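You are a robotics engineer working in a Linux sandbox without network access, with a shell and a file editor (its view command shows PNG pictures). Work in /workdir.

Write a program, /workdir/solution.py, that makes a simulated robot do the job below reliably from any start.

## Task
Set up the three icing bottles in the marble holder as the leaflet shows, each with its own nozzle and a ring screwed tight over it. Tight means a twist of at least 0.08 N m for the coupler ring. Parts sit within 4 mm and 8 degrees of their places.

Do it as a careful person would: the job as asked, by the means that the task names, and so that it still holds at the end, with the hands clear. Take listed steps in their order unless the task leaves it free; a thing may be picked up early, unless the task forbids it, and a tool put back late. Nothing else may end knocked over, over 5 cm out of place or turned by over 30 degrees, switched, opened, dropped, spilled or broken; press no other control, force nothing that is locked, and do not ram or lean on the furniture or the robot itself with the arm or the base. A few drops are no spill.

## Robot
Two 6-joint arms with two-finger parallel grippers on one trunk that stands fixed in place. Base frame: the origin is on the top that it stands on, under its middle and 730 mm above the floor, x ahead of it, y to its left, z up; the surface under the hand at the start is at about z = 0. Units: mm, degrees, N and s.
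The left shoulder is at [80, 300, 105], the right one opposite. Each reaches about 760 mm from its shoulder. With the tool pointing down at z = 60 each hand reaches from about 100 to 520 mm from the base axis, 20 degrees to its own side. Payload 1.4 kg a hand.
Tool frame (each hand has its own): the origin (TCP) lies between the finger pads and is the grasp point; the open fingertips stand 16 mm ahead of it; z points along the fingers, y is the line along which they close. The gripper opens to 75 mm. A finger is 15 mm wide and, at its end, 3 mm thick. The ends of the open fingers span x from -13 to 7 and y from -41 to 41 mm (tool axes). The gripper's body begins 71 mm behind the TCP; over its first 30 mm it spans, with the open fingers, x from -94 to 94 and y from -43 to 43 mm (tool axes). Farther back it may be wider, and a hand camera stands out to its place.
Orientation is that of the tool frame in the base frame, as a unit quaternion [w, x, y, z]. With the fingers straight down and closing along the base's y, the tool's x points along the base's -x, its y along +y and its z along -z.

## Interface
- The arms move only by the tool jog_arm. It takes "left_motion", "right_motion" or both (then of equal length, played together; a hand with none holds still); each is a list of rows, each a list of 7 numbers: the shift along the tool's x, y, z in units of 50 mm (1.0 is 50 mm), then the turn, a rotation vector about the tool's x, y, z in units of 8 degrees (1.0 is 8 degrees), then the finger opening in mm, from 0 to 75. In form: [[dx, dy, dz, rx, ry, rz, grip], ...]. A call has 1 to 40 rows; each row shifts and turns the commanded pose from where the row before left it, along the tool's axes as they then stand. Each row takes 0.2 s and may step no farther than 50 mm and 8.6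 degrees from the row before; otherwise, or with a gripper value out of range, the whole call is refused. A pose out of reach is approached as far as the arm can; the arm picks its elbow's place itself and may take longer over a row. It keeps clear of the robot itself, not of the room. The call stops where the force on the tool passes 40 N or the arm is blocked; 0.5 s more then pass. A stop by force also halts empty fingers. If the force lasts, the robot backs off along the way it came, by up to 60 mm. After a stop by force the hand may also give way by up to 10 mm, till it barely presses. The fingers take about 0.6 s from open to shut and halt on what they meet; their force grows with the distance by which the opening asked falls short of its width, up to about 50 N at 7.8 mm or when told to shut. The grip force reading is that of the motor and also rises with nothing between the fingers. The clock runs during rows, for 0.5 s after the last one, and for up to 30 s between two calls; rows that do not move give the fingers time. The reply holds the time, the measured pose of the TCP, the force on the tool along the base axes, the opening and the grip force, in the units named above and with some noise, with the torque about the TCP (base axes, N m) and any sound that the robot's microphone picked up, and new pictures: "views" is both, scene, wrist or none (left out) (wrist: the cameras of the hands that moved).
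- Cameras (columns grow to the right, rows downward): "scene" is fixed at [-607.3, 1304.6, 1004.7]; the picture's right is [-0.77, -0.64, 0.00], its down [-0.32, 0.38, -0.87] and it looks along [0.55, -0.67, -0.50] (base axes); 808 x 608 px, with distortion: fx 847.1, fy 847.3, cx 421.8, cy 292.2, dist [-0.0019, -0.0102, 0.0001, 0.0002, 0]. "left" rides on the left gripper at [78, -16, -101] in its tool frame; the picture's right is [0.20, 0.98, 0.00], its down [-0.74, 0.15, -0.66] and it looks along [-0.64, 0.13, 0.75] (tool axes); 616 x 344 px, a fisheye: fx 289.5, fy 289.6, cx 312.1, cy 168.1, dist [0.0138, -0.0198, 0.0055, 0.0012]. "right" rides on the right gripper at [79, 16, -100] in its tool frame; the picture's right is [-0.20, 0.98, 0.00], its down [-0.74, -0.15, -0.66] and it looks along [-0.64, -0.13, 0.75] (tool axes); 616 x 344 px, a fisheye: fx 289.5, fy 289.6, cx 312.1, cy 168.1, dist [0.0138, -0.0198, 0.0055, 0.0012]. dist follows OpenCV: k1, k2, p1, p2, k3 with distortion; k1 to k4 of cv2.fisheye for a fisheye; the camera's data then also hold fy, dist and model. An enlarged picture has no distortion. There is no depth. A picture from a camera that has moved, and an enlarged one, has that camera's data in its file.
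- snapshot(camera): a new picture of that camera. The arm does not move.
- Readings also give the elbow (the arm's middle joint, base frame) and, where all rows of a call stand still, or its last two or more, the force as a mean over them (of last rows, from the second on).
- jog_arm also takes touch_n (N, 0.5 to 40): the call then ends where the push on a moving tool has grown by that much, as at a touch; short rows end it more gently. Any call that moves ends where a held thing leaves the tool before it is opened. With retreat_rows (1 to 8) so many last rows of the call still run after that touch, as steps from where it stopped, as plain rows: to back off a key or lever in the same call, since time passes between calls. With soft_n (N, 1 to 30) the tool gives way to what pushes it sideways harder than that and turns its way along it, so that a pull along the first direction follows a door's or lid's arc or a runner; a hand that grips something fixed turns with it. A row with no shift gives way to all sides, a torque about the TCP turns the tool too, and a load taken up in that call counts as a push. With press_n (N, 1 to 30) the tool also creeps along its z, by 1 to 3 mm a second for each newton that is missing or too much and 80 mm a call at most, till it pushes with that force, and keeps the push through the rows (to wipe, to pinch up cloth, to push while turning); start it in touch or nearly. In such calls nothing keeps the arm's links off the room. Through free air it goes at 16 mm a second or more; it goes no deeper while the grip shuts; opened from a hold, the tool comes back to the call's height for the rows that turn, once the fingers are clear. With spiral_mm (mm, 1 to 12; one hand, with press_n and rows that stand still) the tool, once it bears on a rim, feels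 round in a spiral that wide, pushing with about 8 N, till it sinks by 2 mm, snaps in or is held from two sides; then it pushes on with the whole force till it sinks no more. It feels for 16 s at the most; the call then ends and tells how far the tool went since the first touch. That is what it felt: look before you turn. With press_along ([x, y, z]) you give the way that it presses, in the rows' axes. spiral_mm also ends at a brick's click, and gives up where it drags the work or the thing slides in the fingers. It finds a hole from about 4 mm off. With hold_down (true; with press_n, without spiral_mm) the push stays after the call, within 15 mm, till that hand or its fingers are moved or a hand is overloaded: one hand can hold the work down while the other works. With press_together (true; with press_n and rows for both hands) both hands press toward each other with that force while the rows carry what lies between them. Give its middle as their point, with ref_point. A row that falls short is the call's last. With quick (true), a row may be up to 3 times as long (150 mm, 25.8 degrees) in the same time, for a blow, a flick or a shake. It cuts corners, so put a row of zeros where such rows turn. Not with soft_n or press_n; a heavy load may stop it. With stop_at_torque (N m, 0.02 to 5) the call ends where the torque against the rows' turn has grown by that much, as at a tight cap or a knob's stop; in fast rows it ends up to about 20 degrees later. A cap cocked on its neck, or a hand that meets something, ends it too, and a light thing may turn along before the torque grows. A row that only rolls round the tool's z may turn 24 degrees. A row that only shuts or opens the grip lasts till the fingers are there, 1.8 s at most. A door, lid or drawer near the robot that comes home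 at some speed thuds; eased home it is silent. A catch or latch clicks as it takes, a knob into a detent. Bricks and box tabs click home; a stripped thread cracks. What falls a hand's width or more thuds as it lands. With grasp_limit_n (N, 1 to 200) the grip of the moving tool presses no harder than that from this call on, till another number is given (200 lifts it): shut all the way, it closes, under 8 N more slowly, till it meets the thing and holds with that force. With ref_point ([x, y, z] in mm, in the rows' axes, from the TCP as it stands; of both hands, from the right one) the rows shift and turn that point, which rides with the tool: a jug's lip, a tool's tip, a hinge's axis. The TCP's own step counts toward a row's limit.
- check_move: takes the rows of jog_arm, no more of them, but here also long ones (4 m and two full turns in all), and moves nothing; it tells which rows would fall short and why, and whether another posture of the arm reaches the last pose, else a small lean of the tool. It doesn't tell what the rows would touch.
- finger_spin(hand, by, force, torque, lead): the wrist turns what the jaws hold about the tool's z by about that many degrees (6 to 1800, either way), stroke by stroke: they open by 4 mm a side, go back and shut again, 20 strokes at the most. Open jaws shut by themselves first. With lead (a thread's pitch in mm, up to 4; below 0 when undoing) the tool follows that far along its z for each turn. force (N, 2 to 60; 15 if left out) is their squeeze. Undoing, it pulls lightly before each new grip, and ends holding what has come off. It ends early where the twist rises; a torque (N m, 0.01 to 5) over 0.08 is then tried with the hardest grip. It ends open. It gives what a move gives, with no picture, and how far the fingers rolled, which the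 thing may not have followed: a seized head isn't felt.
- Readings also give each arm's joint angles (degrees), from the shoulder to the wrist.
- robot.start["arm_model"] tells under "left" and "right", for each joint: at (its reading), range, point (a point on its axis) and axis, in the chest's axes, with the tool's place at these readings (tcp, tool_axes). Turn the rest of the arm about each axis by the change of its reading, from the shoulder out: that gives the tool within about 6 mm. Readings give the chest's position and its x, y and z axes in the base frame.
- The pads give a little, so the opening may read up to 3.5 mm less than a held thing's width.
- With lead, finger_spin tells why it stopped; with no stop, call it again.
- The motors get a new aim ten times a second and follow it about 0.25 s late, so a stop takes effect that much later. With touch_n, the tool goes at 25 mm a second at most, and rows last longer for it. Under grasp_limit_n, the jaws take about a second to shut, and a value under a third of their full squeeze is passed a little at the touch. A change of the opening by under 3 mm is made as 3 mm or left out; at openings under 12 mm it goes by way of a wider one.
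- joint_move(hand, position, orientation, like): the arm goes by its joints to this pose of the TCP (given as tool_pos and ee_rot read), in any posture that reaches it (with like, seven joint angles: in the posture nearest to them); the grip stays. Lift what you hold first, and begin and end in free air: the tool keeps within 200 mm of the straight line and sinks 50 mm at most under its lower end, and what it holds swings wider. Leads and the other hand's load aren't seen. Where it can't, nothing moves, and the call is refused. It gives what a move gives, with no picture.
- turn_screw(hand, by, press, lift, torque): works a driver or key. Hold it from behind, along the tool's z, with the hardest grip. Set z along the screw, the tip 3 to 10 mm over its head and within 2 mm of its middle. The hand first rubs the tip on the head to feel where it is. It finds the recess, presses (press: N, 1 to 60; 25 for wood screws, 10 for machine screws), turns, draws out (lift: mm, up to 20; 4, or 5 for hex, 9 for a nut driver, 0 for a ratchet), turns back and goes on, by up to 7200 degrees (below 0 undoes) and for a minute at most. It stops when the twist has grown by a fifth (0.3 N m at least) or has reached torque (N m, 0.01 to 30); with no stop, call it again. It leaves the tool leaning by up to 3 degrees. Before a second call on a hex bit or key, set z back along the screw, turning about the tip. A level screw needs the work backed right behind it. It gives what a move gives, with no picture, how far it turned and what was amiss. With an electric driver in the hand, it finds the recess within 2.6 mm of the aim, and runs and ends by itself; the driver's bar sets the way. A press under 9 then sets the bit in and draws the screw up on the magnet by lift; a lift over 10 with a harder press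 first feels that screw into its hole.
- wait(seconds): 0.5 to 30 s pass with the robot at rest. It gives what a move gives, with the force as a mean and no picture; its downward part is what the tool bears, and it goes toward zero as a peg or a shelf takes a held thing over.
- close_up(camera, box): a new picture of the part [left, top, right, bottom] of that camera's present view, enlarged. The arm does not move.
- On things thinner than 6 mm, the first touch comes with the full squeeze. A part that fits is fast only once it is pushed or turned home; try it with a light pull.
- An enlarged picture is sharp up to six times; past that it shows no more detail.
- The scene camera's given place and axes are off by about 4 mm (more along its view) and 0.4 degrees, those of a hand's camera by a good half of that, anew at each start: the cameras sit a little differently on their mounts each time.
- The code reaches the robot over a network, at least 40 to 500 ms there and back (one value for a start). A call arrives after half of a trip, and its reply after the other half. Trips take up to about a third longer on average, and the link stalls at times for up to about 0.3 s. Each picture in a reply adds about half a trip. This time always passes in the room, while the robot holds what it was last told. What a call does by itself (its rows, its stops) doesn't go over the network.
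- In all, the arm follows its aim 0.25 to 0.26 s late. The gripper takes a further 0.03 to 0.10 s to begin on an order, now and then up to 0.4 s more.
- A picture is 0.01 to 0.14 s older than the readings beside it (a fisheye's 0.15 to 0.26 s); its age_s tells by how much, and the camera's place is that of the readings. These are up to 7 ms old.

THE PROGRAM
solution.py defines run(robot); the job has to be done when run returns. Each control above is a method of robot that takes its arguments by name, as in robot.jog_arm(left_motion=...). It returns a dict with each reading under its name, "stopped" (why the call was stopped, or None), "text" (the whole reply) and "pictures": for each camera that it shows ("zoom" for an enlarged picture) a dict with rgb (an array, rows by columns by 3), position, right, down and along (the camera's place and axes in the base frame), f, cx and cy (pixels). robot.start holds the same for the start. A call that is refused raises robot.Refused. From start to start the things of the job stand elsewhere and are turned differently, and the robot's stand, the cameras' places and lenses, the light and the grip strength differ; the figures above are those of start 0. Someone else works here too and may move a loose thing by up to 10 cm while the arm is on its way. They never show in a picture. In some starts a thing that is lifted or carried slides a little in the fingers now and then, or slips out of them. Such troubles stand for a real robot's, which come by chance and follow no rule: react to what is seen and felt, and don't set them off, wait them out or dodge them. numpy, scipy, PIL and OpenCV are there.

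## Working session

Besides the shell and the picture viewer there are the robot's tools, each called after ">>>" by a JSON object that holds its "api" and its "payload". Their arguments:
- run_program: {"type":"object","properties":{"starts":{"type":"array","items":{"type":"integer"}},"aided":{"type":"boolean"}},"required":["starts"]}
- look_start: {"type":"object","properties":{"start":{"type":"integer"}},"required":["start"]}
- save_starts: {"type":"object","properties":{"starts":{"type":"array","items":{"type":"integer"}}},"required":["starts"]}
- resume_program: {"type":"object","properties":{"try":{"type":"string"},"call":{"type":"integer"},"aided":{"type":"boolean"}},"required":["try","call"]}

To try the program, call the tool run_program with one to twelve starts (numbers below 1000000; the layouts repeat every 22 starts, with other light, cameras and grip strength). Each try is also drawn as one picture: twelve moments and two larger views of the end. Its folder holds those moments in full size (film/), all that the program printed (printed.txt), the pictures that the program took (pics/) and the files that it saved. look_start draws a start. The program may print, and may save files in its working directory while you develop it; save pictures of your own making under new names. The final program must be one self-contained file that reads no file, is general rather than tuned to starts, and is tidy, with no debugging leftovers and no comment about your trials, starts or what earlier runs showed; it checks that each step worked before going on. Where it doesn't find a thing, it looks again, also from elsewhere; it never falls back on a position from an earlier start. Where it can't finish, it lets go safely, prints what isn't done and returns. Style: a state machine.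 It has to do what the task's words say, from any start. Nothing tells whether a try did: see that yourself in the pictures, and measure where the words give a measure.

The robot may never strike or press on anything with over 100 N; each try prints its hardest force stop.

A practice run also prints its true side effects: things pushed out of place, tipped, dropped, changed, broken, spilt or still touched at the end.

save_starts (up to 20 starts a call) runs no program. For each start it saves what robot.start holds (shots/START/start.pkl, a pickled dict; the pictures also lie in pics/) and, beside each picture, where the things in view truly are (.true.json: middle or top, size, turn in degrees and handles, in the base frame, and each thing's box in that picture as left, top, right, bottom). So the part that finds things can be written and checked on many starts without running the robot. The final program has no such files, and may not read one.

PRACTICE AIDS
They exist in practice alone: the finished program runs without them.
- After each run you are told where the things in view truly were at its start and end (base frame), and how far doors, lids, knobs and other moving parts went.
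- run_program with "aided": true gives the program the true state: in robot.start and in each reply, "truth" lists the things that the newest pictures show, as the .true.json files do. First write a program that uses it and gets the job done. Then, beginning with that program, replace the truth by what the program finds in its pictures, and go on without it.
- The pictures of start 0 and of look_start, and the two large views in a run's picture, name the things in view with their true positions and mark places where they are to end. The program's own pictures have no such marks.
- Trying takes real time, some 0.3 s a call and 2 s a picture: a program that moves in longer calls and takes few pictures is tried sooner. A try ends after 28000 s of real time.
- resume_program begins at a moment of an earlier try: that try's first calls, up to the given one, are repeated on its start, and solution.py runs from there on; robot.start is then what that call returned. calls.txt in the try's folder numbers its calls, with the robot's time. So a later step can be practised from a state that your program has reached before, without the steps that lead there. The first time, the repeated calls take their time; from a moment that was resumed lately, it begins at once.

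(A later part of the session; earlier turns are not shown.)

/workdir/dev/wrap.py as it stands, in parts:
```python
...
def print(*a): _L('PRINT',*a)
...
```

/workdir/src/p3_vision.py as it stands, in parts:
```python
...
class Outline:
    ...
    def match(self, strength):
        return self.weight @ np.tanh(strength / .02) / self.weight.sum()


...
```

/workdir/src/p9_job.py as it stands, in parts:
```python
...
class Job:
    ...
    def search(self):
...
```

```bash
cd /workdir && for s in 0 7 9; do echo == $s; grep -n "PRINT\|False\|CRASH\|END\|MOUNT" runs/014_start$s/log.txt | cut -c1-170; done; echo; sed -n '/STATE recover/,$p' runs/014_start3/log.txt | grep -v "OBS.* T True\|None" | cut -c1-170 | head -90
```

```text
== 0
4:    MOUNT m0.96 [ 0.3  0.4  0.5 -0.   0.   0. ]
8:    MOUNT m0.94 [ 0.3 -1.7 -2.1 -0.1  0.1 -0. ]
579:PRINT turned 733.226321248137 2 [ 0.   0.  91.1] 0.5785605133008995
595:    OBS ring T False m0.06 s1.00 p0.00 z0.3 d190 [-39.8  63.7  -0. ] y0 lean 0/0
596:PRINT Setback in approach: the ring is not where it was
611:    OBS ring T False m0.05 s1.00 p0.00 z0.6 d290 [-39.9  63.8  -0. ] y0 lean 0/0
728:PRINT turned 727.6194485860731 2 [-0.   0.3 90.8] 0.20819270553947758
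765:    OBS ring H False m0.47 s0.88 p1.00 z1.4 d136 [17.2 -1.4 -0.3] y0 lean 0/3
766:    OBS ring H False m0.50 s0.98 p1.00 z1.1 d136 [17.2 -1.4 -0.3] y0 lean 0/3
837:PRINT turned 730.0997294216933 2 [-0.1  0.  91.4] 0.22056704934252638
856:END tight 3 setbacks 1 cpu 51 [(array([-0.8,  0.3, -1.1, -2.9,  1.1,  2.8]), array([0.3, 0.7, 0.5, 0.5, 0.4, 0.5])), (array([-1. ,  0.4, -1.1, -1.2,  1.6, -1.2]), arr
== 7
4:    MOUNT m0.97 [ 2.5  1.  -0.8 -0.1  0.1  0. ]
8:    MOUNT m0.96 [ 3.2  1.6  0.4 -0.2  0.1 -0.2]
95:    OBS gold nozzle T False m0.79 s0.89 p0.08 z1.6 d350 [-5.1 -2.5 -0.1] y0 lean 0/0
125:    OBS gold nozzle T False m0.95 s0.76 p0.01 z0.5 d292 [-8.1 -2.  -0.2] y0 lean 0/0
195:PRINT Setback in grasp: the left arm was stopped: stopped in row 6 (left hand): the held thing left the tool; the commanded pose is now the measured one
209:    OBS silver nozzle T False m0.54 s1.00 p0.65 z2.1 d434 [ -0.6 -17.3  -0. ] y0 lean 0/0
227:    OBS silver nozzle T False m0.32 s0.67 p0.32 z2.3 d295 [ -0.2 -17.4  -0. ] y0 lean 0/0
730:PRINT turned 728.2096960207268 2 [ 0.   0.  90.8] 0.2773326092559971
850:PRINT turned 737.6727661120347 2 [-0.1 -0.1 90.7] 0.18237548897080388
973:PRINT turned 732.781893177206 2 [ 0.2  0.1 90.5] 0.23076471402574802
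992:END tight 3 setbacks 1 cpu 59 [(array([-0.6,  0.6, -0.4,  1.3, -0.6,  3. ]), array([0.6, 0.9, 0.6, 0.5, 0.4, 0.4])), (array([-1. ,  0.6,  0.2,  3.5,  0.5, -1.5]), arr
== 9
4:    MOUNT m0.94 [-0.1  1.5 -1.  -0.1 -0.1 -0.1]
8:    MOUNT m0.96 [ 4.7  0.3 -4.4 -0.1 -0.  -0.1]
419:    OBS silver nozzle P False m0.51 s0.64 p1.00 z1.1 d136 [ 1.5 -1.1 -0.1] y0 lean 1/0
441:    OBS silver nozzle P False m0.53 s0.61 p1.00 z1.8 d131 [ 2.  -1.1 -0.1] y0 lean 1/0
463:    OBS silver nozzle P False m0.49 s0.65 p0.99 z0.7 d185 [ 2.  -1.1 -0.1] y0 lean 1/0
464:PRINT Setback in carry: the holder is not where it was
576:PRINT turned 728.0711757442716 2 [-0.   0.2 90.7] 0.8255027404600689
684:PRINT turned 726.4163709465051 2 [ 0.  -0.  90.8] 0.4473964213274487
800:PRINT turned 859.690137333256 2 [-0.4  0.  90.1] 1.2444209375568234
813:END tight 3 setbacks 1 cpu 41 [(array([-0.2, -0. , -0.2, -0.5, -1. ,  3.2]), array([0.6, 0.3, 0.5, 0.4, 0.1, 0.4])), (array([-0.3,  0.1, -0.2,  2. , -2.1, -1. ]), arr

STATE recover call 47 cpu 17 
   #48 118s l 3rows [472.3, 115.5, 116.0] F [0.0, 0.1, 0.6] Tz -0.01 gap 25.6 
   #49 120s l 7rows [471.5, 116.1, 163.0] F [1.7, -0.7, -1.4] Tz 0.0 gap 25.6 
   #50 121s r 3rows [230.8, -398.2, 300.1] F [0.1, -0.8, -0.6] Tz -0.01 gap 75.0 
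STATE search call 50 cpu 17 
STATE choose call 50 cpu 17 
STATE carry call 50 cpu 17 green bottle left tilt 20 w42 cost 0.0 -> green [363.6  -5.1   9.9]
   #51 125s l 13rows [364.8, -10.2, 151.6] F [0.0, -1.0, 3.1] Tz 0.02 gap 25.5 
   #52 126s l 1rows [364.8, -10.3, 151.5] F [-0.1, -0.7, 3.5] Tz 0.02 gap 25.5 
  VIEW 23 call 52 left
PRINT Setback in carry: the green bottle is not held well: the opening is 25.5 mm
STATE recover call 52 cpu 17 
   #53 127s l 3rows [364.9, -10.3, 151.5] F [0.0, -1.0, 3.4] Tz 0.03 gap 25.5 
   #54 130s l 7rows [363.8, -9.2, 195.0] F [-2.1, 0.8, -3.8] Tz 0.01 gap 25.5 
   #55 131s r 3rows [230.8, -398.2, 300.1] F [-0.3, 0.2, 0.1] Tz -0.02 gap 75.0 
STATE search call 55 cpu 18 
STATE choose call 55 cpu 18 
STATE carry call 55 cpu 18 green bottle left tilt 20 w42 cost 0.0 -> green [363.6  -5.1   9.9]
   #56 134s l 9rows [366.6, -10.0, 151.1] F [-0.3, -0.2, 1.6] Tz -0.01 gap 25.5 
   #57 135s l 1rows [366.6, -10.0, 151.0] F [-0.7, 0.8, 2.4] Tz 0.0 gap 25.5 
  VIEW 24 call 57 left
PRINT Setback in carry: the green bottle is not held well: the opening is 25.5 mm
STATE recover call 57 cpu 18 
   #58 136s l 3rows [366.6, -10.0, 151.0] F [-1.2, 0.1, 1.7] Tz -0.01 gap 25.5 
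   #59 138s l 7rows [365.4, -9.0, 194.7] F [0.4, -0.4, -1.2] Tz -0.02 gap 25.5 
   #60 140s r 3rows [230.8, -398.2, 300.1] F [-1.1, -0.5, -0.4] Tz -0.04 gap 75.0 
STATE search call 60 cpu 18 
STATE choose call 60 cpu 18 
STATE carry call 60 cpu 18 green bottle left tilt 20 w42 cost 0.0 -> green [363.6  -5.1   9.9]
   #61 142s l 8rows [362.7, -7.0, 142.1] F [-1.4, 2.1, -1.7] Tz 0.0 gap 25.5 
   #62 143s l 1rows [362.6, -7.0, 142.1] F [-1.0, 1.5, -0.1] Tz -0.02 gap 25.5 
  VIEW 25 call 62 left
PRINT Setback in carry: the green bottle is not held well: the opening is 25.5 mm
STATE recover call 62 cpu 18 
   #63 145s l 3rows [362.7, -7.0, 142.1] F [-0.2, 0.4, -0.9] Tz -0.04 gap 25.5 
   #64 147s l 7rows [362.1, -6.2, 186.0] F [0.0, 0.5, -2.3] Tz 0.02 gap 25.5 
   #65 148s r 3rows [230.8, -398.2, 300.1] F [1.2, -0.7, 0.6] Tz -0.01 gap 75.0 
STATE search call 65 cpu 18 
STATE choose call 65 cpu 18 
STATE carry call 65 cpu 18 green bottle left tilt 20 w42 cost 0.0 -> green [363.6  -5.1   9.9]
   #66 151s l 8rows [363.3, -7.5, 143.9] F [-2.4, 1.6, 0.4] Tz 0.01 gap 25.5 
   #67 152s l 1rows [363.8, -7.0, 144.0] F [-1.0, 0.4, -1.6] Tz 0.03 gap 25.5 
  VIEW 26 call 67 left
PRINT Setback in carry: the green bottle is not held well: the opening is 25.5 mm
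STATE recover call 67 cpu 19 
   #68 153s l 3rows [363.8, -7.0, 144.0] F [-1.7, 0.6, -0.4] Tz 0.0 gap 25.5 
   #69 155s l 7rows [363.5, -6.4, 191.5] F [0.8, -0.9, 0.0] Tz 0.0 gap 25.5 
   #70 156s r 3rows [230.8, -398.2, 300.1] F [0.3, 0.8, -0.6] Tz 0.0 gap 75.0 
STATE search call 70 cpu 19 
STATE choose call 70 cpu 19 
STATE carry call 70 cpu 19 green bottle left tilt 20 w42 cost 0.0 -> green [363.6  -5.1   9.9]
   #71 159s l 8rows [360.1, -3.8, 139.3] F [1.1, -1.2, 1.5] Tz 0.0 gap 25.5 
   #72 160s l 1rows [360.1, -3.8, 139.1] F [1.2, -0.1, 0.6] Tz 0.01 gap 25.5 
  VIEW 27 call 72 left
PRINT Setback in carry: the green bottle is not held well: the opening is 25.5 mm
STATE recover call 72 cpu 19 
   #73 162s l 3rows [360.2, -3.8, 139.1] F [0.8, -0.5, 0.3] Tz 0.02 gap 25.5 
   #74 164s l 7rows [361.6, -3.7, 185.1] F [0.5, 0.1, -1.5] Tz 0.02 gap 25.4 
   #75 165s r 3rows [230.8, -398.2, 300.1] F [0.3, 0.5, 0.1] Tz -0.01 gap 75.0 
STATE search call 75 cpu 19 
STATE choose call 75 cpu 19 
STATE carry call 75 cpu 19 green bottle left tilt 20 w42 cost 0.0 -> green [363.6  -5.1   9.9]
   #76 168s l 8rows [363.1, -5.6, 145.3] F [0.4, -1.1, 1.6] Tz 0.01 gap 25.5 
   #77 169s l 1rows [363.0, -5.8, 145.2] F [0.5, -0.8, 2.4] Tz 0.0 gap 25.5 
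  VIEW 28 call 77 left
PRINT Setback in carry: the green bottle is not held well: the opening is 25.5 mm
STATE recover call 77 cpu 19 
   #78 170s l 3rows [363.0, -5.8, 145.2] F [0.7, -0.6, 1.5] Tz 0.0 gap 25.5 
   #79 172s l 7rows [362.6, -5.9, 190.6] F [0.6, 0.0, -0.8] Tz -0.02 gap 25.5 
   #80 174s r 3rows [230.8, -398.2, 300.1] F [-0.5, -0.6, 0.7] Tz 0.01 gap 75.0 
STATE search call 80 cpu 19 
STATE choose call 80 cpu 19 
STATE carry call 80 cpu 19 green bottle left tilt 20 w42 cost 0.0 -> green [363.6  -5.1   9.9]
   #81 176s l 8rows [361.8, -6.0, 142.4] F [-0.9, 0.2, -0.2] Tz -0.01 gap 25.6 
   #82 177s l 1rows [361.8, -6.0, 142.3] F [-0.8, 0.5, -0.6] Tz -0.02 gap 25.6 
  VIEW 29 call 82 left
PRINT Setback in carry: the green bottle is not held well: the opening is 25.6 mm
END tight 0 setbacks 8 cpu 20 [(array([-0.5,  0.2,  0. ,  0.6,  0.9,  2.1]), array([0.3, 0.5, 1. , 0.1, 0.3, 0.1])), (array([-0.6,  0.5,  0.1,  1.4,  1.5, -1.8]), array([
```

```bash
cd /workdir && cat > dev/lg.py <<'EOF'
import sys,re,glob
# lg.py RUN [pattern] [from_view to_view]
for path in sorted(glob.glob('/workdir/runs/%s*/log.txt'%sys.argv[1])) if '_' not in sys.argv[1] else ['/workdir/runs/%s/log.txt'%sys.argv[1]]:
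    pat=sys.argv[2] if len(sys.argv)>2 else 'PRINT|False|CRASH|Error'
    lo,hi=(int(sys.argv[3]),int(sys.argv[4])) if len(sys.argv)>4 else (0,9999)
    v=0;print('==',path.split('/')[-2]);last=None
    for l in open(path):
        m=re.match(r'\s+VIEW (\d+)',l)
        if m: v=int(m.group(1))
        if lo<=v<=hi and re.search(pat,l):
            t=re.sub(r'\s+',' ',l).strip().replace('; the commanded pose is now the measured one','')[:175]
            if t!=last: print('v%d'%v,t)
            last=t
EOF
cd dev; python lg.py 014 False; python lg.py 014_start0 'H False' ; python lg.py 014_start7 'STATE|FOUND|STOP' 20 40
```

```text
== 014_start0
v72 OBS ring T False m0.06 s1.00 p0.00 z0.3 d190 [-39.8 63.7 -0. ] y0 lean 0/0
v73 OBS ring T False m0.05 s1.00 p0.00 z0.6 d290 [-39.9 63.8 -0. ] y0 lean 0/0
v88 OBS ring H False m0.47 s0.88 p1.00 z1.4 d136 [17.2 -1.4 -0.3] y0 lean 0/3
v88 OBS ring H False m0.50 s0.98 p1.00 z1.1 d136 [17.2 -1.4 -0.3] y0 lean 0/3
== 014_start3
v16 OBS silver nozzle T False m0.10 s1.00 p1.00 z0.6 d305 [365.3 603.3 -0. ] y0 lean 0/0
== 014_start7
v11 OBS gold nozzle T False m0.79 s0.89 p0.08 z1.6 d350 [-5.1 -2.5 -0.1] y0 lean 0/0
v14 OBS gold nozzle T False m0.95 s0.76 p0.01 z0.5 d292 [-8.1 -2. -0.2] y0 lean 0/0
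v24 OBS silver nozzle T False m0.54 s1.00 p0.65 z2.1 d434 [ -0.6 -17.3 -0. ] y0 lean 0/0
v26 OBS silver nozzle T False m0.32 s0.67 p0.32 z2.3 d295 [ -0.2 -17.4 -0. ] y0 lean 0/0
== 014_start9
v50 OBS silver nozzle P False m0.51 s0.64 p1.00 z1.1 d136 [ 1.5 -1.1 -0.1] y0 lean 1/0
v52 OBS silver nozzle P False m0.53 s0.61 p1.00 z1.8 d131 [ 2. -1.1 -0.1] y0 lean 1/0
v55 OBS silver nozzle P False m0.49 s0.65 p0.99 z0.7 d185 [ 2. -1.1 -0.1] y0 lean 1/0
== 014_start0
v88 OBS ring H False m0.47 s0.88 p1.00 z1.4 d136 [17.2 -1.4 -0.3] y0 lean 0/3
v88 OBS ring H False m0.50 s0.98 p1.00 z1.1 d136 [17.2 -1.4 -0.3] y0 lean 0/3
== 014_start7
v20 FOUND ring m0.94 s1.00 p0.00 [ 276.7 -253.2 0. ] [-11.3 -5.2 0. ] y0 lean 0/0
v21 STATE choose call 44 cpu 19
v21 STATE approach call 44 cpu 19 pink bottle left tilt 20 w42 cost 0.1 -> pink [497.9 153.6 9.9]
v23 STATE grasp call 53 cpu 20
v23 #55 170s l 6rows [398.5, 230.4, 118.0] F [-0.3, -1.0, 0.5] Tz -0.01 gap 0.0 STOP stopped in row 6 (left hand): the held thing left the tool
v23 STATE recover call 55 cpu 20
v23 STATE search call 59 cpu 20
v24 FOUND pink bottle m0.95 s0.95 p0.00 [372.7 232. 21.5] [-6. -1.4 0.8] y-1 lean 90/90
v26 FOUND silver nozzle m0.82 s1.00 p0.00 [327.4 281.9 -0. ] [-4.6 -1.1 -0. ] y0 lean 0/0
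v27 STATE choose call 68 cpu 25
v27 STATE approach call 68 cpu 27 pink bottle right tilt 68 w26 cost 18.3 -> None [ 430. -210. 0.]
v29 STATE grasp call 79 cpu 27
v30 STATE carry call 82 cpu 27 pink bottle right tilt 68 w26 cost 18.3 -> None [ 430. -210. 0.]
v31 STATE insert call 84 cpu 28
v32 STATE release call 89 cpu 28
v32 STATE search call 91 cpu 28
v33 STATE choose call 94 cpu 29
v33 STATE approach call 94 cpu 29 pink bottle left tilt 44 w42 cost 1.6 -> pink [498.7 152.5 9.8]
v35 STATE grasp call 106 cpu 30
v36 STATE carry call 109 cpu 31 pink bottle left tilt 44 w42 cost 1.6 -> pink [498.7 152.5 9.8]
v37 STATE insert call 111 cpu 31
v38 STATE release call 118 cpu 31
v38 STATE verify call 120 cpu 31
v39 STATE choose call 121 cpu 32
v39 STATE approach call 121 cpu 32 yellow bottle left tilt 38 w42 cost 1.1 -> yellow [438.3 85.9 9.8]
```

```bash
cd /workdir/dev; export OMP_NUM_THREADS=1 OPENBLAS_NUM_THREADS=1; rm -f ../out/a.png; python show.py 014_start0 88 014_start7 14 24 29 014_start9 50 55
```

```text
(no output)
```

View /workdir/out/a.png

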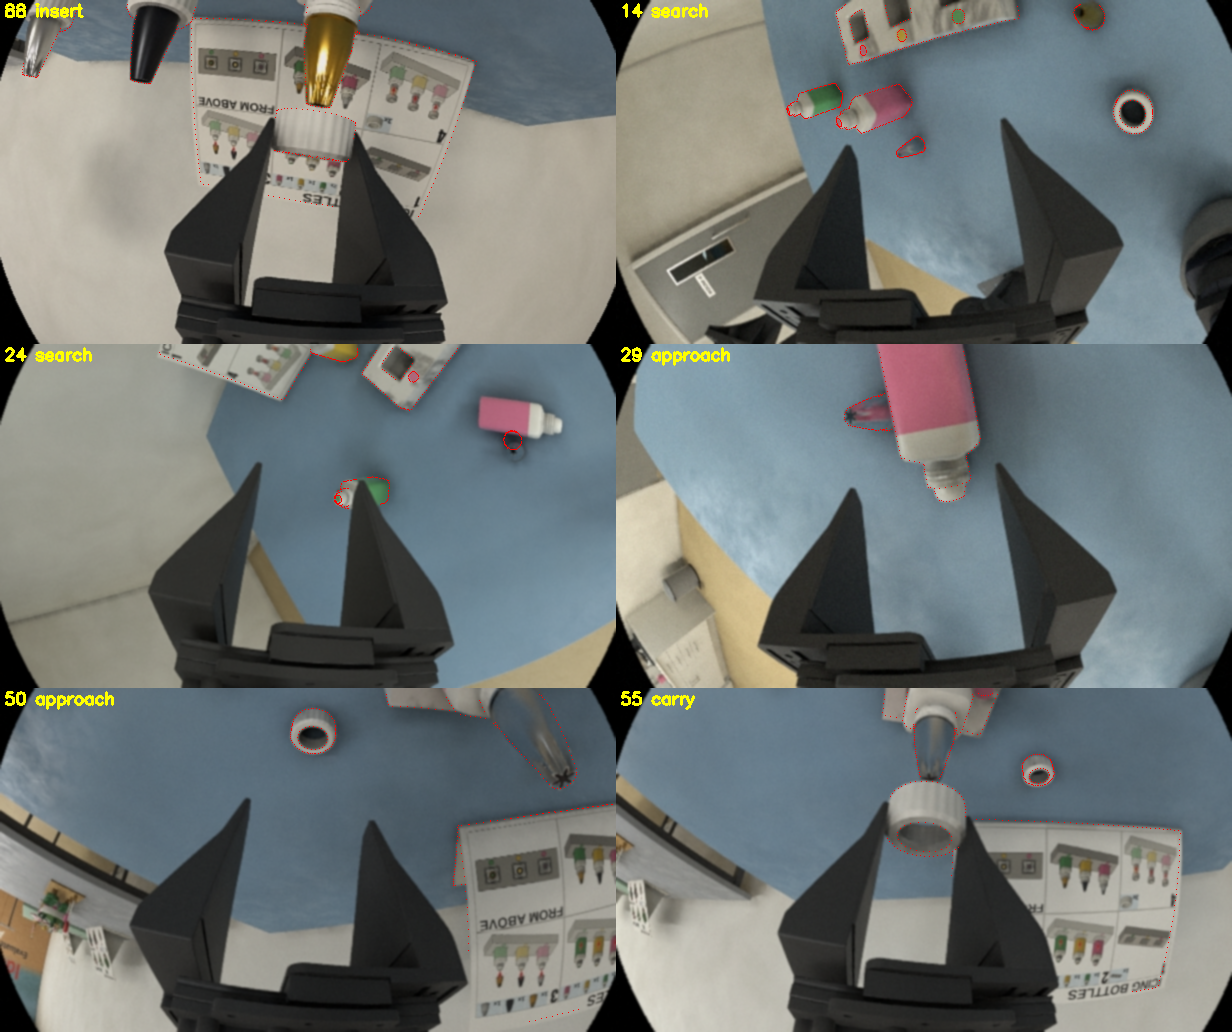

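```bash
cd /workdir/dev; cat > st.py <<'EOF'
import sys,re,glob,numpy as np,collections
D=collections.defaultdict(list)
for a in sys.argv[1:]:
  for path in glob.glob('/workdir/runs/%s*/log.txt'%a):
    for l in open(path):
        m=re.match(r'\s+OBS (.*) ([THP]) (\w+) m(\S+) s(\S+) p(\S+) z(\S+) d(\d+)',l)
        if m and float(m[5])>.25: D[m[1],m[2]].append([float(m[k]) for k in range(4,9)])
np.set_printoptions(precision=2,suppress=True)
for k in sorted(D):
    a=np.array(D[k]);print('%-16s'%' '.join(k),'%3d'%len(a),'m',np.percentile(a[:,0],[0,3,10,50]),'p',np.percentile(a[:,2],[0,5,50]),'z',np.percentile(a[:,3],[50,95,100]))
EOF
python st.py 014; python lg.py 014_start0 'OBS|STATE|#' 84 92 | cut -c1-130
```

```text
black nozzle H    10 m [0.92 0.93 0.94 0.99] p [0.86 0.86 1.  ] z [0.35 0.71 0.8 ]
black nozzle P    22 m [0.87 0.88 0.88 0.99] p [0.62 0.77 1.  ] z [0.5  0.89 1.  ]
black nozzle T    34 m [0.71 0.82 0.96 1.  ] p [0.74 0.91 1.  ] z [0.5  1.03 1.3 ]
gold nozzle H      9 m [0.9  0.9  0.9  0.95] p [0.93 0.93 1.  ] z [0.5  0.88 1.  ]
gold nozzle P     21 m [0.84 0.84 0.88 0.97] p [0.81 0.83 0.97] z [0.6 1.3 1.5]
gold nozzle T     34 m [0.79 0.83 0.95 0.98] p [0.01 0.37 0.84] z [1.   1.33 1.6 ]
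green bottle H     9 m [0.85 0.85 0.85 0.89] p [1. 1. 1.] z [0.4  0.86 0.9 ]
green bottle P    31 m [0.68 0.7  0.76 0.91] p [0.96 0.99 1.  ] z [0.7 1.3 1.4]
green bottle T    52 m [0.63 0.7  0.78 0.88] p [0.92 0.98 1.  ] z [0.9  2.09 2.3 ]
holder T         115 m [0.66 0.8  0.87 0.96] p [0.77 0.81 0.94] z [1.   2.26 3.7 ]
leaflet T         74 m [0.61 0.67 0.73 0.93] p [1. 1. 1.] z [1.5  2.63 3.5 ]
pink bottle H     12 m [0.86 0.87 0.88 0.91] p [1. 1. 1.] z [0.25 0.9  0.9 ]
pink bottle P     36 m [0.73 0.77 0.84 0.93] p [0.75 0.9  1.  ] z [0.65 1.68 2.1 ]
pink bottle T     44 m [0.73 0.77 0.85 0.95] p [0.95 0.99 1.  ] z [0.8  1.79 2.6 ]
ring H            31 m [0.47 0.5  0.74 0.87] p [0.66 0.67 0.76] z [0.4  1.35 1.5 ]
ring P            45 m [0.59 0.76 0.87 0.96] p [0.98 0.99 1.  ] z [0.6  1.74 3.1 ]
ring T            95 m [0.05 0.73 0.87 0.98] p [0.   0.68 0.82] z [0.6 1.5 2.1]
silver nozzle H   10 m [0.76 0.78 0.84 0.9 ] p [0.69 0.69 0.76] z [0.45 1.06 1.2 ]
silver nozzle P   30 m [0.49 0.51 0.59 0.79] p [0.42 0.5  0.99] z [1.2  2.45 2.6 ]
silver nozzle T   18 m [0.1  0.21 0.38 0.77] p [0.32 0.48 0.99] z [1.05 2.45 3.3 ]
yellow bottle H    9 m [0.84 0.84 0.85 0.88] p [0.99 0.99 1.  ] z [0.3  0.46 0.5 ]
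yellow bottle P   32 m [0.65 0.72 0.8  0.95] p [0.86 0.88 0.98] z [0.8  1.24 1.7 ]
yellow bottle T   35 m [0.68 0.69 0.73 0.94] p [0.73 0.76 0.98] z [0.8  1.59 1.9 ]
== 014_start0
v84 OBS leaflet T True m0.88 s0.45 p1.00 z2.3 d462 [13.2 -4.4 -3.3] y-0 lean 0/0
v84 OBS ring T True m0.99 s1.00 p0.88 z0.7 d255 [13. -4.6 0. ] y0 lean 0/0
v84 #319 695s l 9rows [560.8, -41.8, 43.5] F [1.0, -0.1, -0.9] Tz 0.01 gap 58.4
v84 #320 697s l 3rows [563.6, -43.2, 48.2] F [-1.0, 0.2, 0.0] Tz -0.04 gap 58.4
v84 #321 698s l 1rows [563.7, -43.2, 48.2] F [-1.7, 1.0, 0.3] Tz -0.03 gap 58.4
v85 OBS ring T True m0.95 s1.00 p0.95 z0.7 d180 [13. -4.6 0. ] y0 lean 0/0
v85 #322 700s l 6rows [584.3, -56.6, 20.4] F [0.8, 0.1, -0.1] Tz -0.03 gap 58.4
v85 #323 701s l 3rows [585.6, -56.0, 17.1] F [-1.4, 0.7, -0.3] Tz -0.03 gap 58.4
v85 #324 702s l 3rows [593.1, -59.3, 7.7] F [-1.4, 1.7, -0.5] Tz 0.0 gap 58.4
v85 STATE grasp call 324 cpu 47
v85 #325 705s l 4rows [592.9, -59.4, 7.9] F [0.1, 0.1, 0.8] Tz -0.01 gap 36.8
v85 #326 707s l 6rows [592.6, -59.7, 38.4] F [-0.1, -0.1, -0.7] Tz 0.02 gap 36.8
v85 #327 708s l 1rows [593.0, -59.3, 38.3] F [0.7, -1.1, -0.2] Tz -0.03 gap 36.8
v86 OBS ring H True m0.82 s0.86 p1.00 z0.4 d136 [13.6 -3.3 1.5] y0 lean 1/1
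v86 STATE carry call 327 cpu 47 ring left tilt 49 w36 cost 4.1 -> green [425.5 286.8 106.3]
v86 #328 712s l 19rows [406.7, 288.3, 178.8] F [-0.7, -0.5, -0.7] Tz 0.04 gap 36.8
v86 #329 713s l 1rows [406.8, 288.0, 178.8] F [-0.9, -0.1, -0.6] Tz 0.02 gap 36.8
v87 OBS ring H True m0.70 s0.88 p1.00 z0.6 d136 [17.6 -1.6 0.7] y0 lean 2/1
v87 OBS gold nozzle P True m0.97 s0.73 p0.83 z0.3 d159 [16.7 -1. -0.2] y0 lean 0/0
v87 STATE insert call 329 cpu 48
v87 #330 715s l 4rows [406.9, 287.6, 167.6] F [0.7, 0.3, 0.8] Tz -0.01 gap 36.8
v87 #331 716s l 3rows [406.6, 287.3, 163.2] F [1.0, 1.2, -0.2] Tz 0.0 gap 36.8
v87 #332 717s l 3rows [406.9, 287.8, 167.4] F [-1.2, -0.6, -0.3] Tz 0.01 gap 36.8
v87 #333 718s l 3rows [408.2, 287.8, 164.5] F [0.0, 0.4, 1.2] Tz -0.03 gap 36.8
v87 #334 720s l 3rows [406.4, 287.3, 165.7] F [-0.6, 0.1, -0.2] Tz 0.04 gap 36.8
v87 #335 720s l 1rows [406.4, 287.3, 165.7] F [0.6, -0.2, 0.0] Tz 0.01 gap 36.8
v88 OBS ring H False m0.47 s0.88 p1.00 z1.4 d136 [17.2 -1.4 -0.3] y0 lean 0/3
v88 OBS ring H False m0.50 s0.98 p1.00 z1.1 d136 [17.2 -1.4 -0.3] y0 lean 0/3
v88 OBS green bottle P None m0.91 s0.08 p1.00 z1.0 d217 [16.6 -1.3 -0.2] y-1 lean 0/0
v88 OBS gold nozzle P True m0.95 s0.75 p0.81 z0.5 d151 [16.8 -1. -0.2] y0 lean 0/0
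v88 #336 723s l 5rows [405.8, 286.9, 146.8] F [-0.8, 0.5, 0.0] Tz 0.0 gap 36.8
v88 #337 724s l 6rows [406.1, 288.1, 128.0] F [-0.7, -0.4, -0.4] Tz -0.04 gap 36.8
v88 #338 726s l 4rows [405.0, 287.6, 117.0] F [-0.3, 0.0, -1.1] Tz 0.03 gap 36.8
v88 #339 727s l 4rows [405.9, 286.6, 111.3] F [1.0, -0.1, 1.3] Tz -0.01 gap 36.8
v88 STATE release call 339 cpu 48
v88 #340 729s l 4rows [405.9, 287.1, 111.2] F [0.2, 0.1, -1.2] Tz 0.02 gap 54.6
v88 #341 731s l 7rows [405.9, 287.2, 169.8] F [1.1, -0.1, 0.9] Tz -0.02 gap 54.6
v88 STATE verify call 341 cpu 48
v88 #342 732s l 1rows [406.0, 287.1, 169.8] F [-0.5, 0.1, 0.5] Tz -0.01 gap 54.6
v89 OBS ring P True m0.87 s0.44 p1.00 z0.2 d155 [17.4 -1.3 0.3] y0 lean 1/0
v89 STATE choose call 342 cpu 48
v89 STATE engage call 342 cpu 48
v89 #343 735s l 7rows [383.6, 286.6, 185.1] F [0.2, -0.6, 0.2] Tz -0.01 gap 54.6
v89 #344 736s l 4rows [383.5, 286.7, 185.2] F [0.3, 0.5, -0.9] Tz -0.02 gap 51.4
v89 #345 737s l 1rows [383.5, 286.7, 185.2] F [-1.2, -0.2, -1.1] Tz 0.01 gap 51.4
v90 OBS holder T None m0.97 s0.14 p0.94 z0.5 d293 [15.1 -2.1 0.1] y-1 lean 0/0
v90 OBS green bottle P True m0.92 s0.26 p1.00 z1.0 d280 [17.6 -1.3 -0.2] y-1 lean 0/0
v90 OBS ring P True m0.98 s0.70 p0.99 z0.7 d202 [17.5 -1.4 0.5] y0 lean 0/0
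v90 OBS gold nozzle P True m0.93 s0.49 p0.99 z0.5 d198 [17.7 -1. -0.2] y0 lean 0/0
v90 #346 739s l 5rows [393.6, 288.2, 152.5] F [0.5, -0.6, 0.1] Tz -0.02 gap 51.4
v90 #347 740s l 3rows [394.1, 287.0, 151.6] F [-0.1, -0.7, 0.7] Tz -0.01 gap 51.4
v90 #348 741s l 1rows [394.1, 287.2, 151.5] F [0.4, -0.7, -0.7] Tz 0.03 gap 51.4
v91 OBS holder T None m0.94 s0.17 p0.97 z0.7 d260 [15.1 -2.1 0.1] y-1 lean 0/0
v91 OBS green bottle P True m0.89 s0.27 p1.00 z0.8 d246 [17.6 -1.4 -0.2] y-1 lean 0/0
v91 OBS ring P True m1.00 s0.69 p0.99 z0.7 d171 [17.5 -1.6 0.7] y0 lean 0/0
v91 OBS gold nozzle P True m1.00 s0.49 p0.93 z0.5 d167 [17.8 -1. -0.1] y0 lean 0/0
v91 #349 743s l 5rows [403.9, 287.1, 119.5] F [-0.6, -0.3, 1.0] Tz -0.04 gap 51.4
v91 STATE tighten call 349 cpu 50
v91 #350 746s l 12rows [409.3, 286.0, 122.0] F [0.0, 0.6, 0.2] Tz -0.01 gap 51.4
v91 #351 748s l 4rows [409.7, 286.9, 121.9] F [0.4, -1.0, 1.0] Tz -0.02 gap 35.7
v91 #352 754s l 26rows [405.4, 290.7, 122.0] F [0.4, 0.6, -0.1] Tz -0.02 gap 35.7
v91 #353 756s l 4rows [405.8, 290.7, 121.9] F [0.7, -0.6, 1.1] Tz 0.04 gap 51.4
v91 #354 761s l 22rows [408.7, 286.7, 119.2] F [-1.2, 0.0, 0.5] Tz 0.0 gap 51.4
v91 #355 763s l 4rows [409.6, 286.6, 119.2] F [0.2, 0.2, 1.1] Tz 0.01 gap 36.8
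v91 #356 769s l 26rows [405.2, 291.7, 119.2] F [0.9, 0.4, -0.3] Tz 0.01 gap 36.8
v91 #357 771s l 4rows [404.8, 291.9, 119.1] F [-1.1, 0.6, -0.3] Tz 0.0 gap 51.4
v91 #358 776s l 22rows [408.6, 287.1, 118.0] F [-1.1, 0.3, -0.7] Tz 0.0 gap 51.4
v91 #359 778s l 4rows [409.0, 287.3, 118.0] F [-0.2, 0.4, 0.5] Tz 0.01 gap 35.7
v91 #360 784s l 26rows [405.5, 292.0, 117.7] F [-0.3, 0.8, 0.3] Tz -0.01 gap 35.7
v91 #361 786s l 4rows [406.0, 291.6, 117.7] F [0.7, -0.2, -0.3] Tz -0.02 gap 51.8
v91 #362 791s l 22rows [408.9, 287.0, 116.7] F [1.2, 0.4, 0.7] Tz -0.03 gap 51.8
v91 #363 794s l 4rows [409.2, 286.5, 116.6] F [-0.3, -0.5, -1.1] Tz -0.03 gap 36.8
v91 #364 799s l 26rows [405.4, 292.4, 116.5] F [0.0, -0.5, 0.2] Tz 0.03 gap 36.8
v91 #365 801s l 4rows [405.5, 292.1, 116.5] F [-0.2, 0.2, -0.3] Tz -0.03 gap 51.4
v91 #366 806s l 22rows [408.9, 286.6, 115.6] F [-0.4, 0.7, -0.4] Tz -0.01 gap 51.4
v91 #367 808s l 4rows [409.2, 286.4, 115.5] F [0.7, 0.0, 0.1] Tz 0.01 gap 36.0
v91 #368 814s l 26rows [405.3, 292.0, 115.6] F [0.6, 0.3, 0.3] Tz 0.0 gap 36.0
v91 #369 816s l 4rows [405.3, 292.1, 115.6] F [0.3, 0.7, 0.1] Tz 0.01 gap 51.8
v91 #370 821s l 22rows [409.6, 286.9, 114.1] F [0.2, 0.5, 0.1] Tz 0.01 gap 51.8
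v91 #371 824s l 4rows [409.8, 287.0, 114.0] F [0.2, -0.7, -0.3] Tz 0.02 gap 36.8
v91 #372 827s l 26rows [406.6, 288.1, 111.3] F [-1.3, 0.2, -0.3] Tz 0.02 gap 36.4 STOP stopped in row 11 (left hand): the torque g
v91 #373 829s l 8rows [406.8, 287.6, 111.4] F [0.8, 0.3, -0.1] Tz 0.13 gap 36.0
v91 #374 831s l 4rows [403.6, 287.6, 111.1] F [0.5, -0.2, -0.5] Tz 0.02 gap 52.1
v91 #375 834s l 11rows [407.5, 286.5, 116.1] F [0.7, -0.9, 0.4] Tz -0.02 gap 52.1
v91 #376 836s l 4rows [408.2, 286.9, 116.1] F [0.6, -0.8, 0.7] Tz -0.03 gap 35.7
v91 #377 837s l 26rows [409.3, 287.2, 115.6] F [-0.3, 1.1, 0.1] Tz -0.01 gap 36.0 STOP stopped in row 3 (left hand): the torque gr
v91 #378 840s l 8rows [409.3, 286.8, 114.8] F [-0.4, 0.8, -0.1] Tz 0.31 gap 36.0
v91 #379 841s l 4rows [408.5, 287.1, 114.8] F [0.0, -0.2, -0.6] Tz 0.03 gap 52.1
v91 #380 844s l 13rows [402.6, 288.3, 110.4] F [-0.6, 0.7, 0.0] Tz 0.0 gap 52.1
v91 #381 846s l 5rows [391.9, 288.6, 145.0] F [0.8, 0.1, -0.1] Tz 0.0 gap 52.1
v91 #382 847s l 1rows [391.9, 288.5, 145.0] F [0.8, 0.0, -0.3] Tz 0.01 gap 52.1
v92 OBS holder T None m0.94 s0.17 p0.97 z0.7 d257 [15.1 -2.1 0.1] y-1 lean 0/0
v92 OBS green bottle P True m0.86 s0.27 p1.00 z0.5 d241 [16.5 -1.4 -0.2] y3 lean 0/0
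v92 OBS ring P True m0.99 s0.58 p1.00 z0.7 d171 [16.5 -1.5 1.2] y0 lean 0/0
v92 STATE choose call 382 cpu 50
v92 STATE inspect call 382 cpu 50
v92 #383 850s l 11rows [216.6, 389.2, 285.6] F [-0.1, 0.0, -1.0] Tz -0.01 gap 52.1
v92 #384 854s l 12rows [306.5, 336.7, 215.5] F [0.0, -0.8, -1.2] Tz 0.0 gap 52.1
v92 #385 854s l 1rows [306.5, 336.6, 215.6] F [0.0, -0.2, 0.1] Tz -0.02 gap 52.1
```

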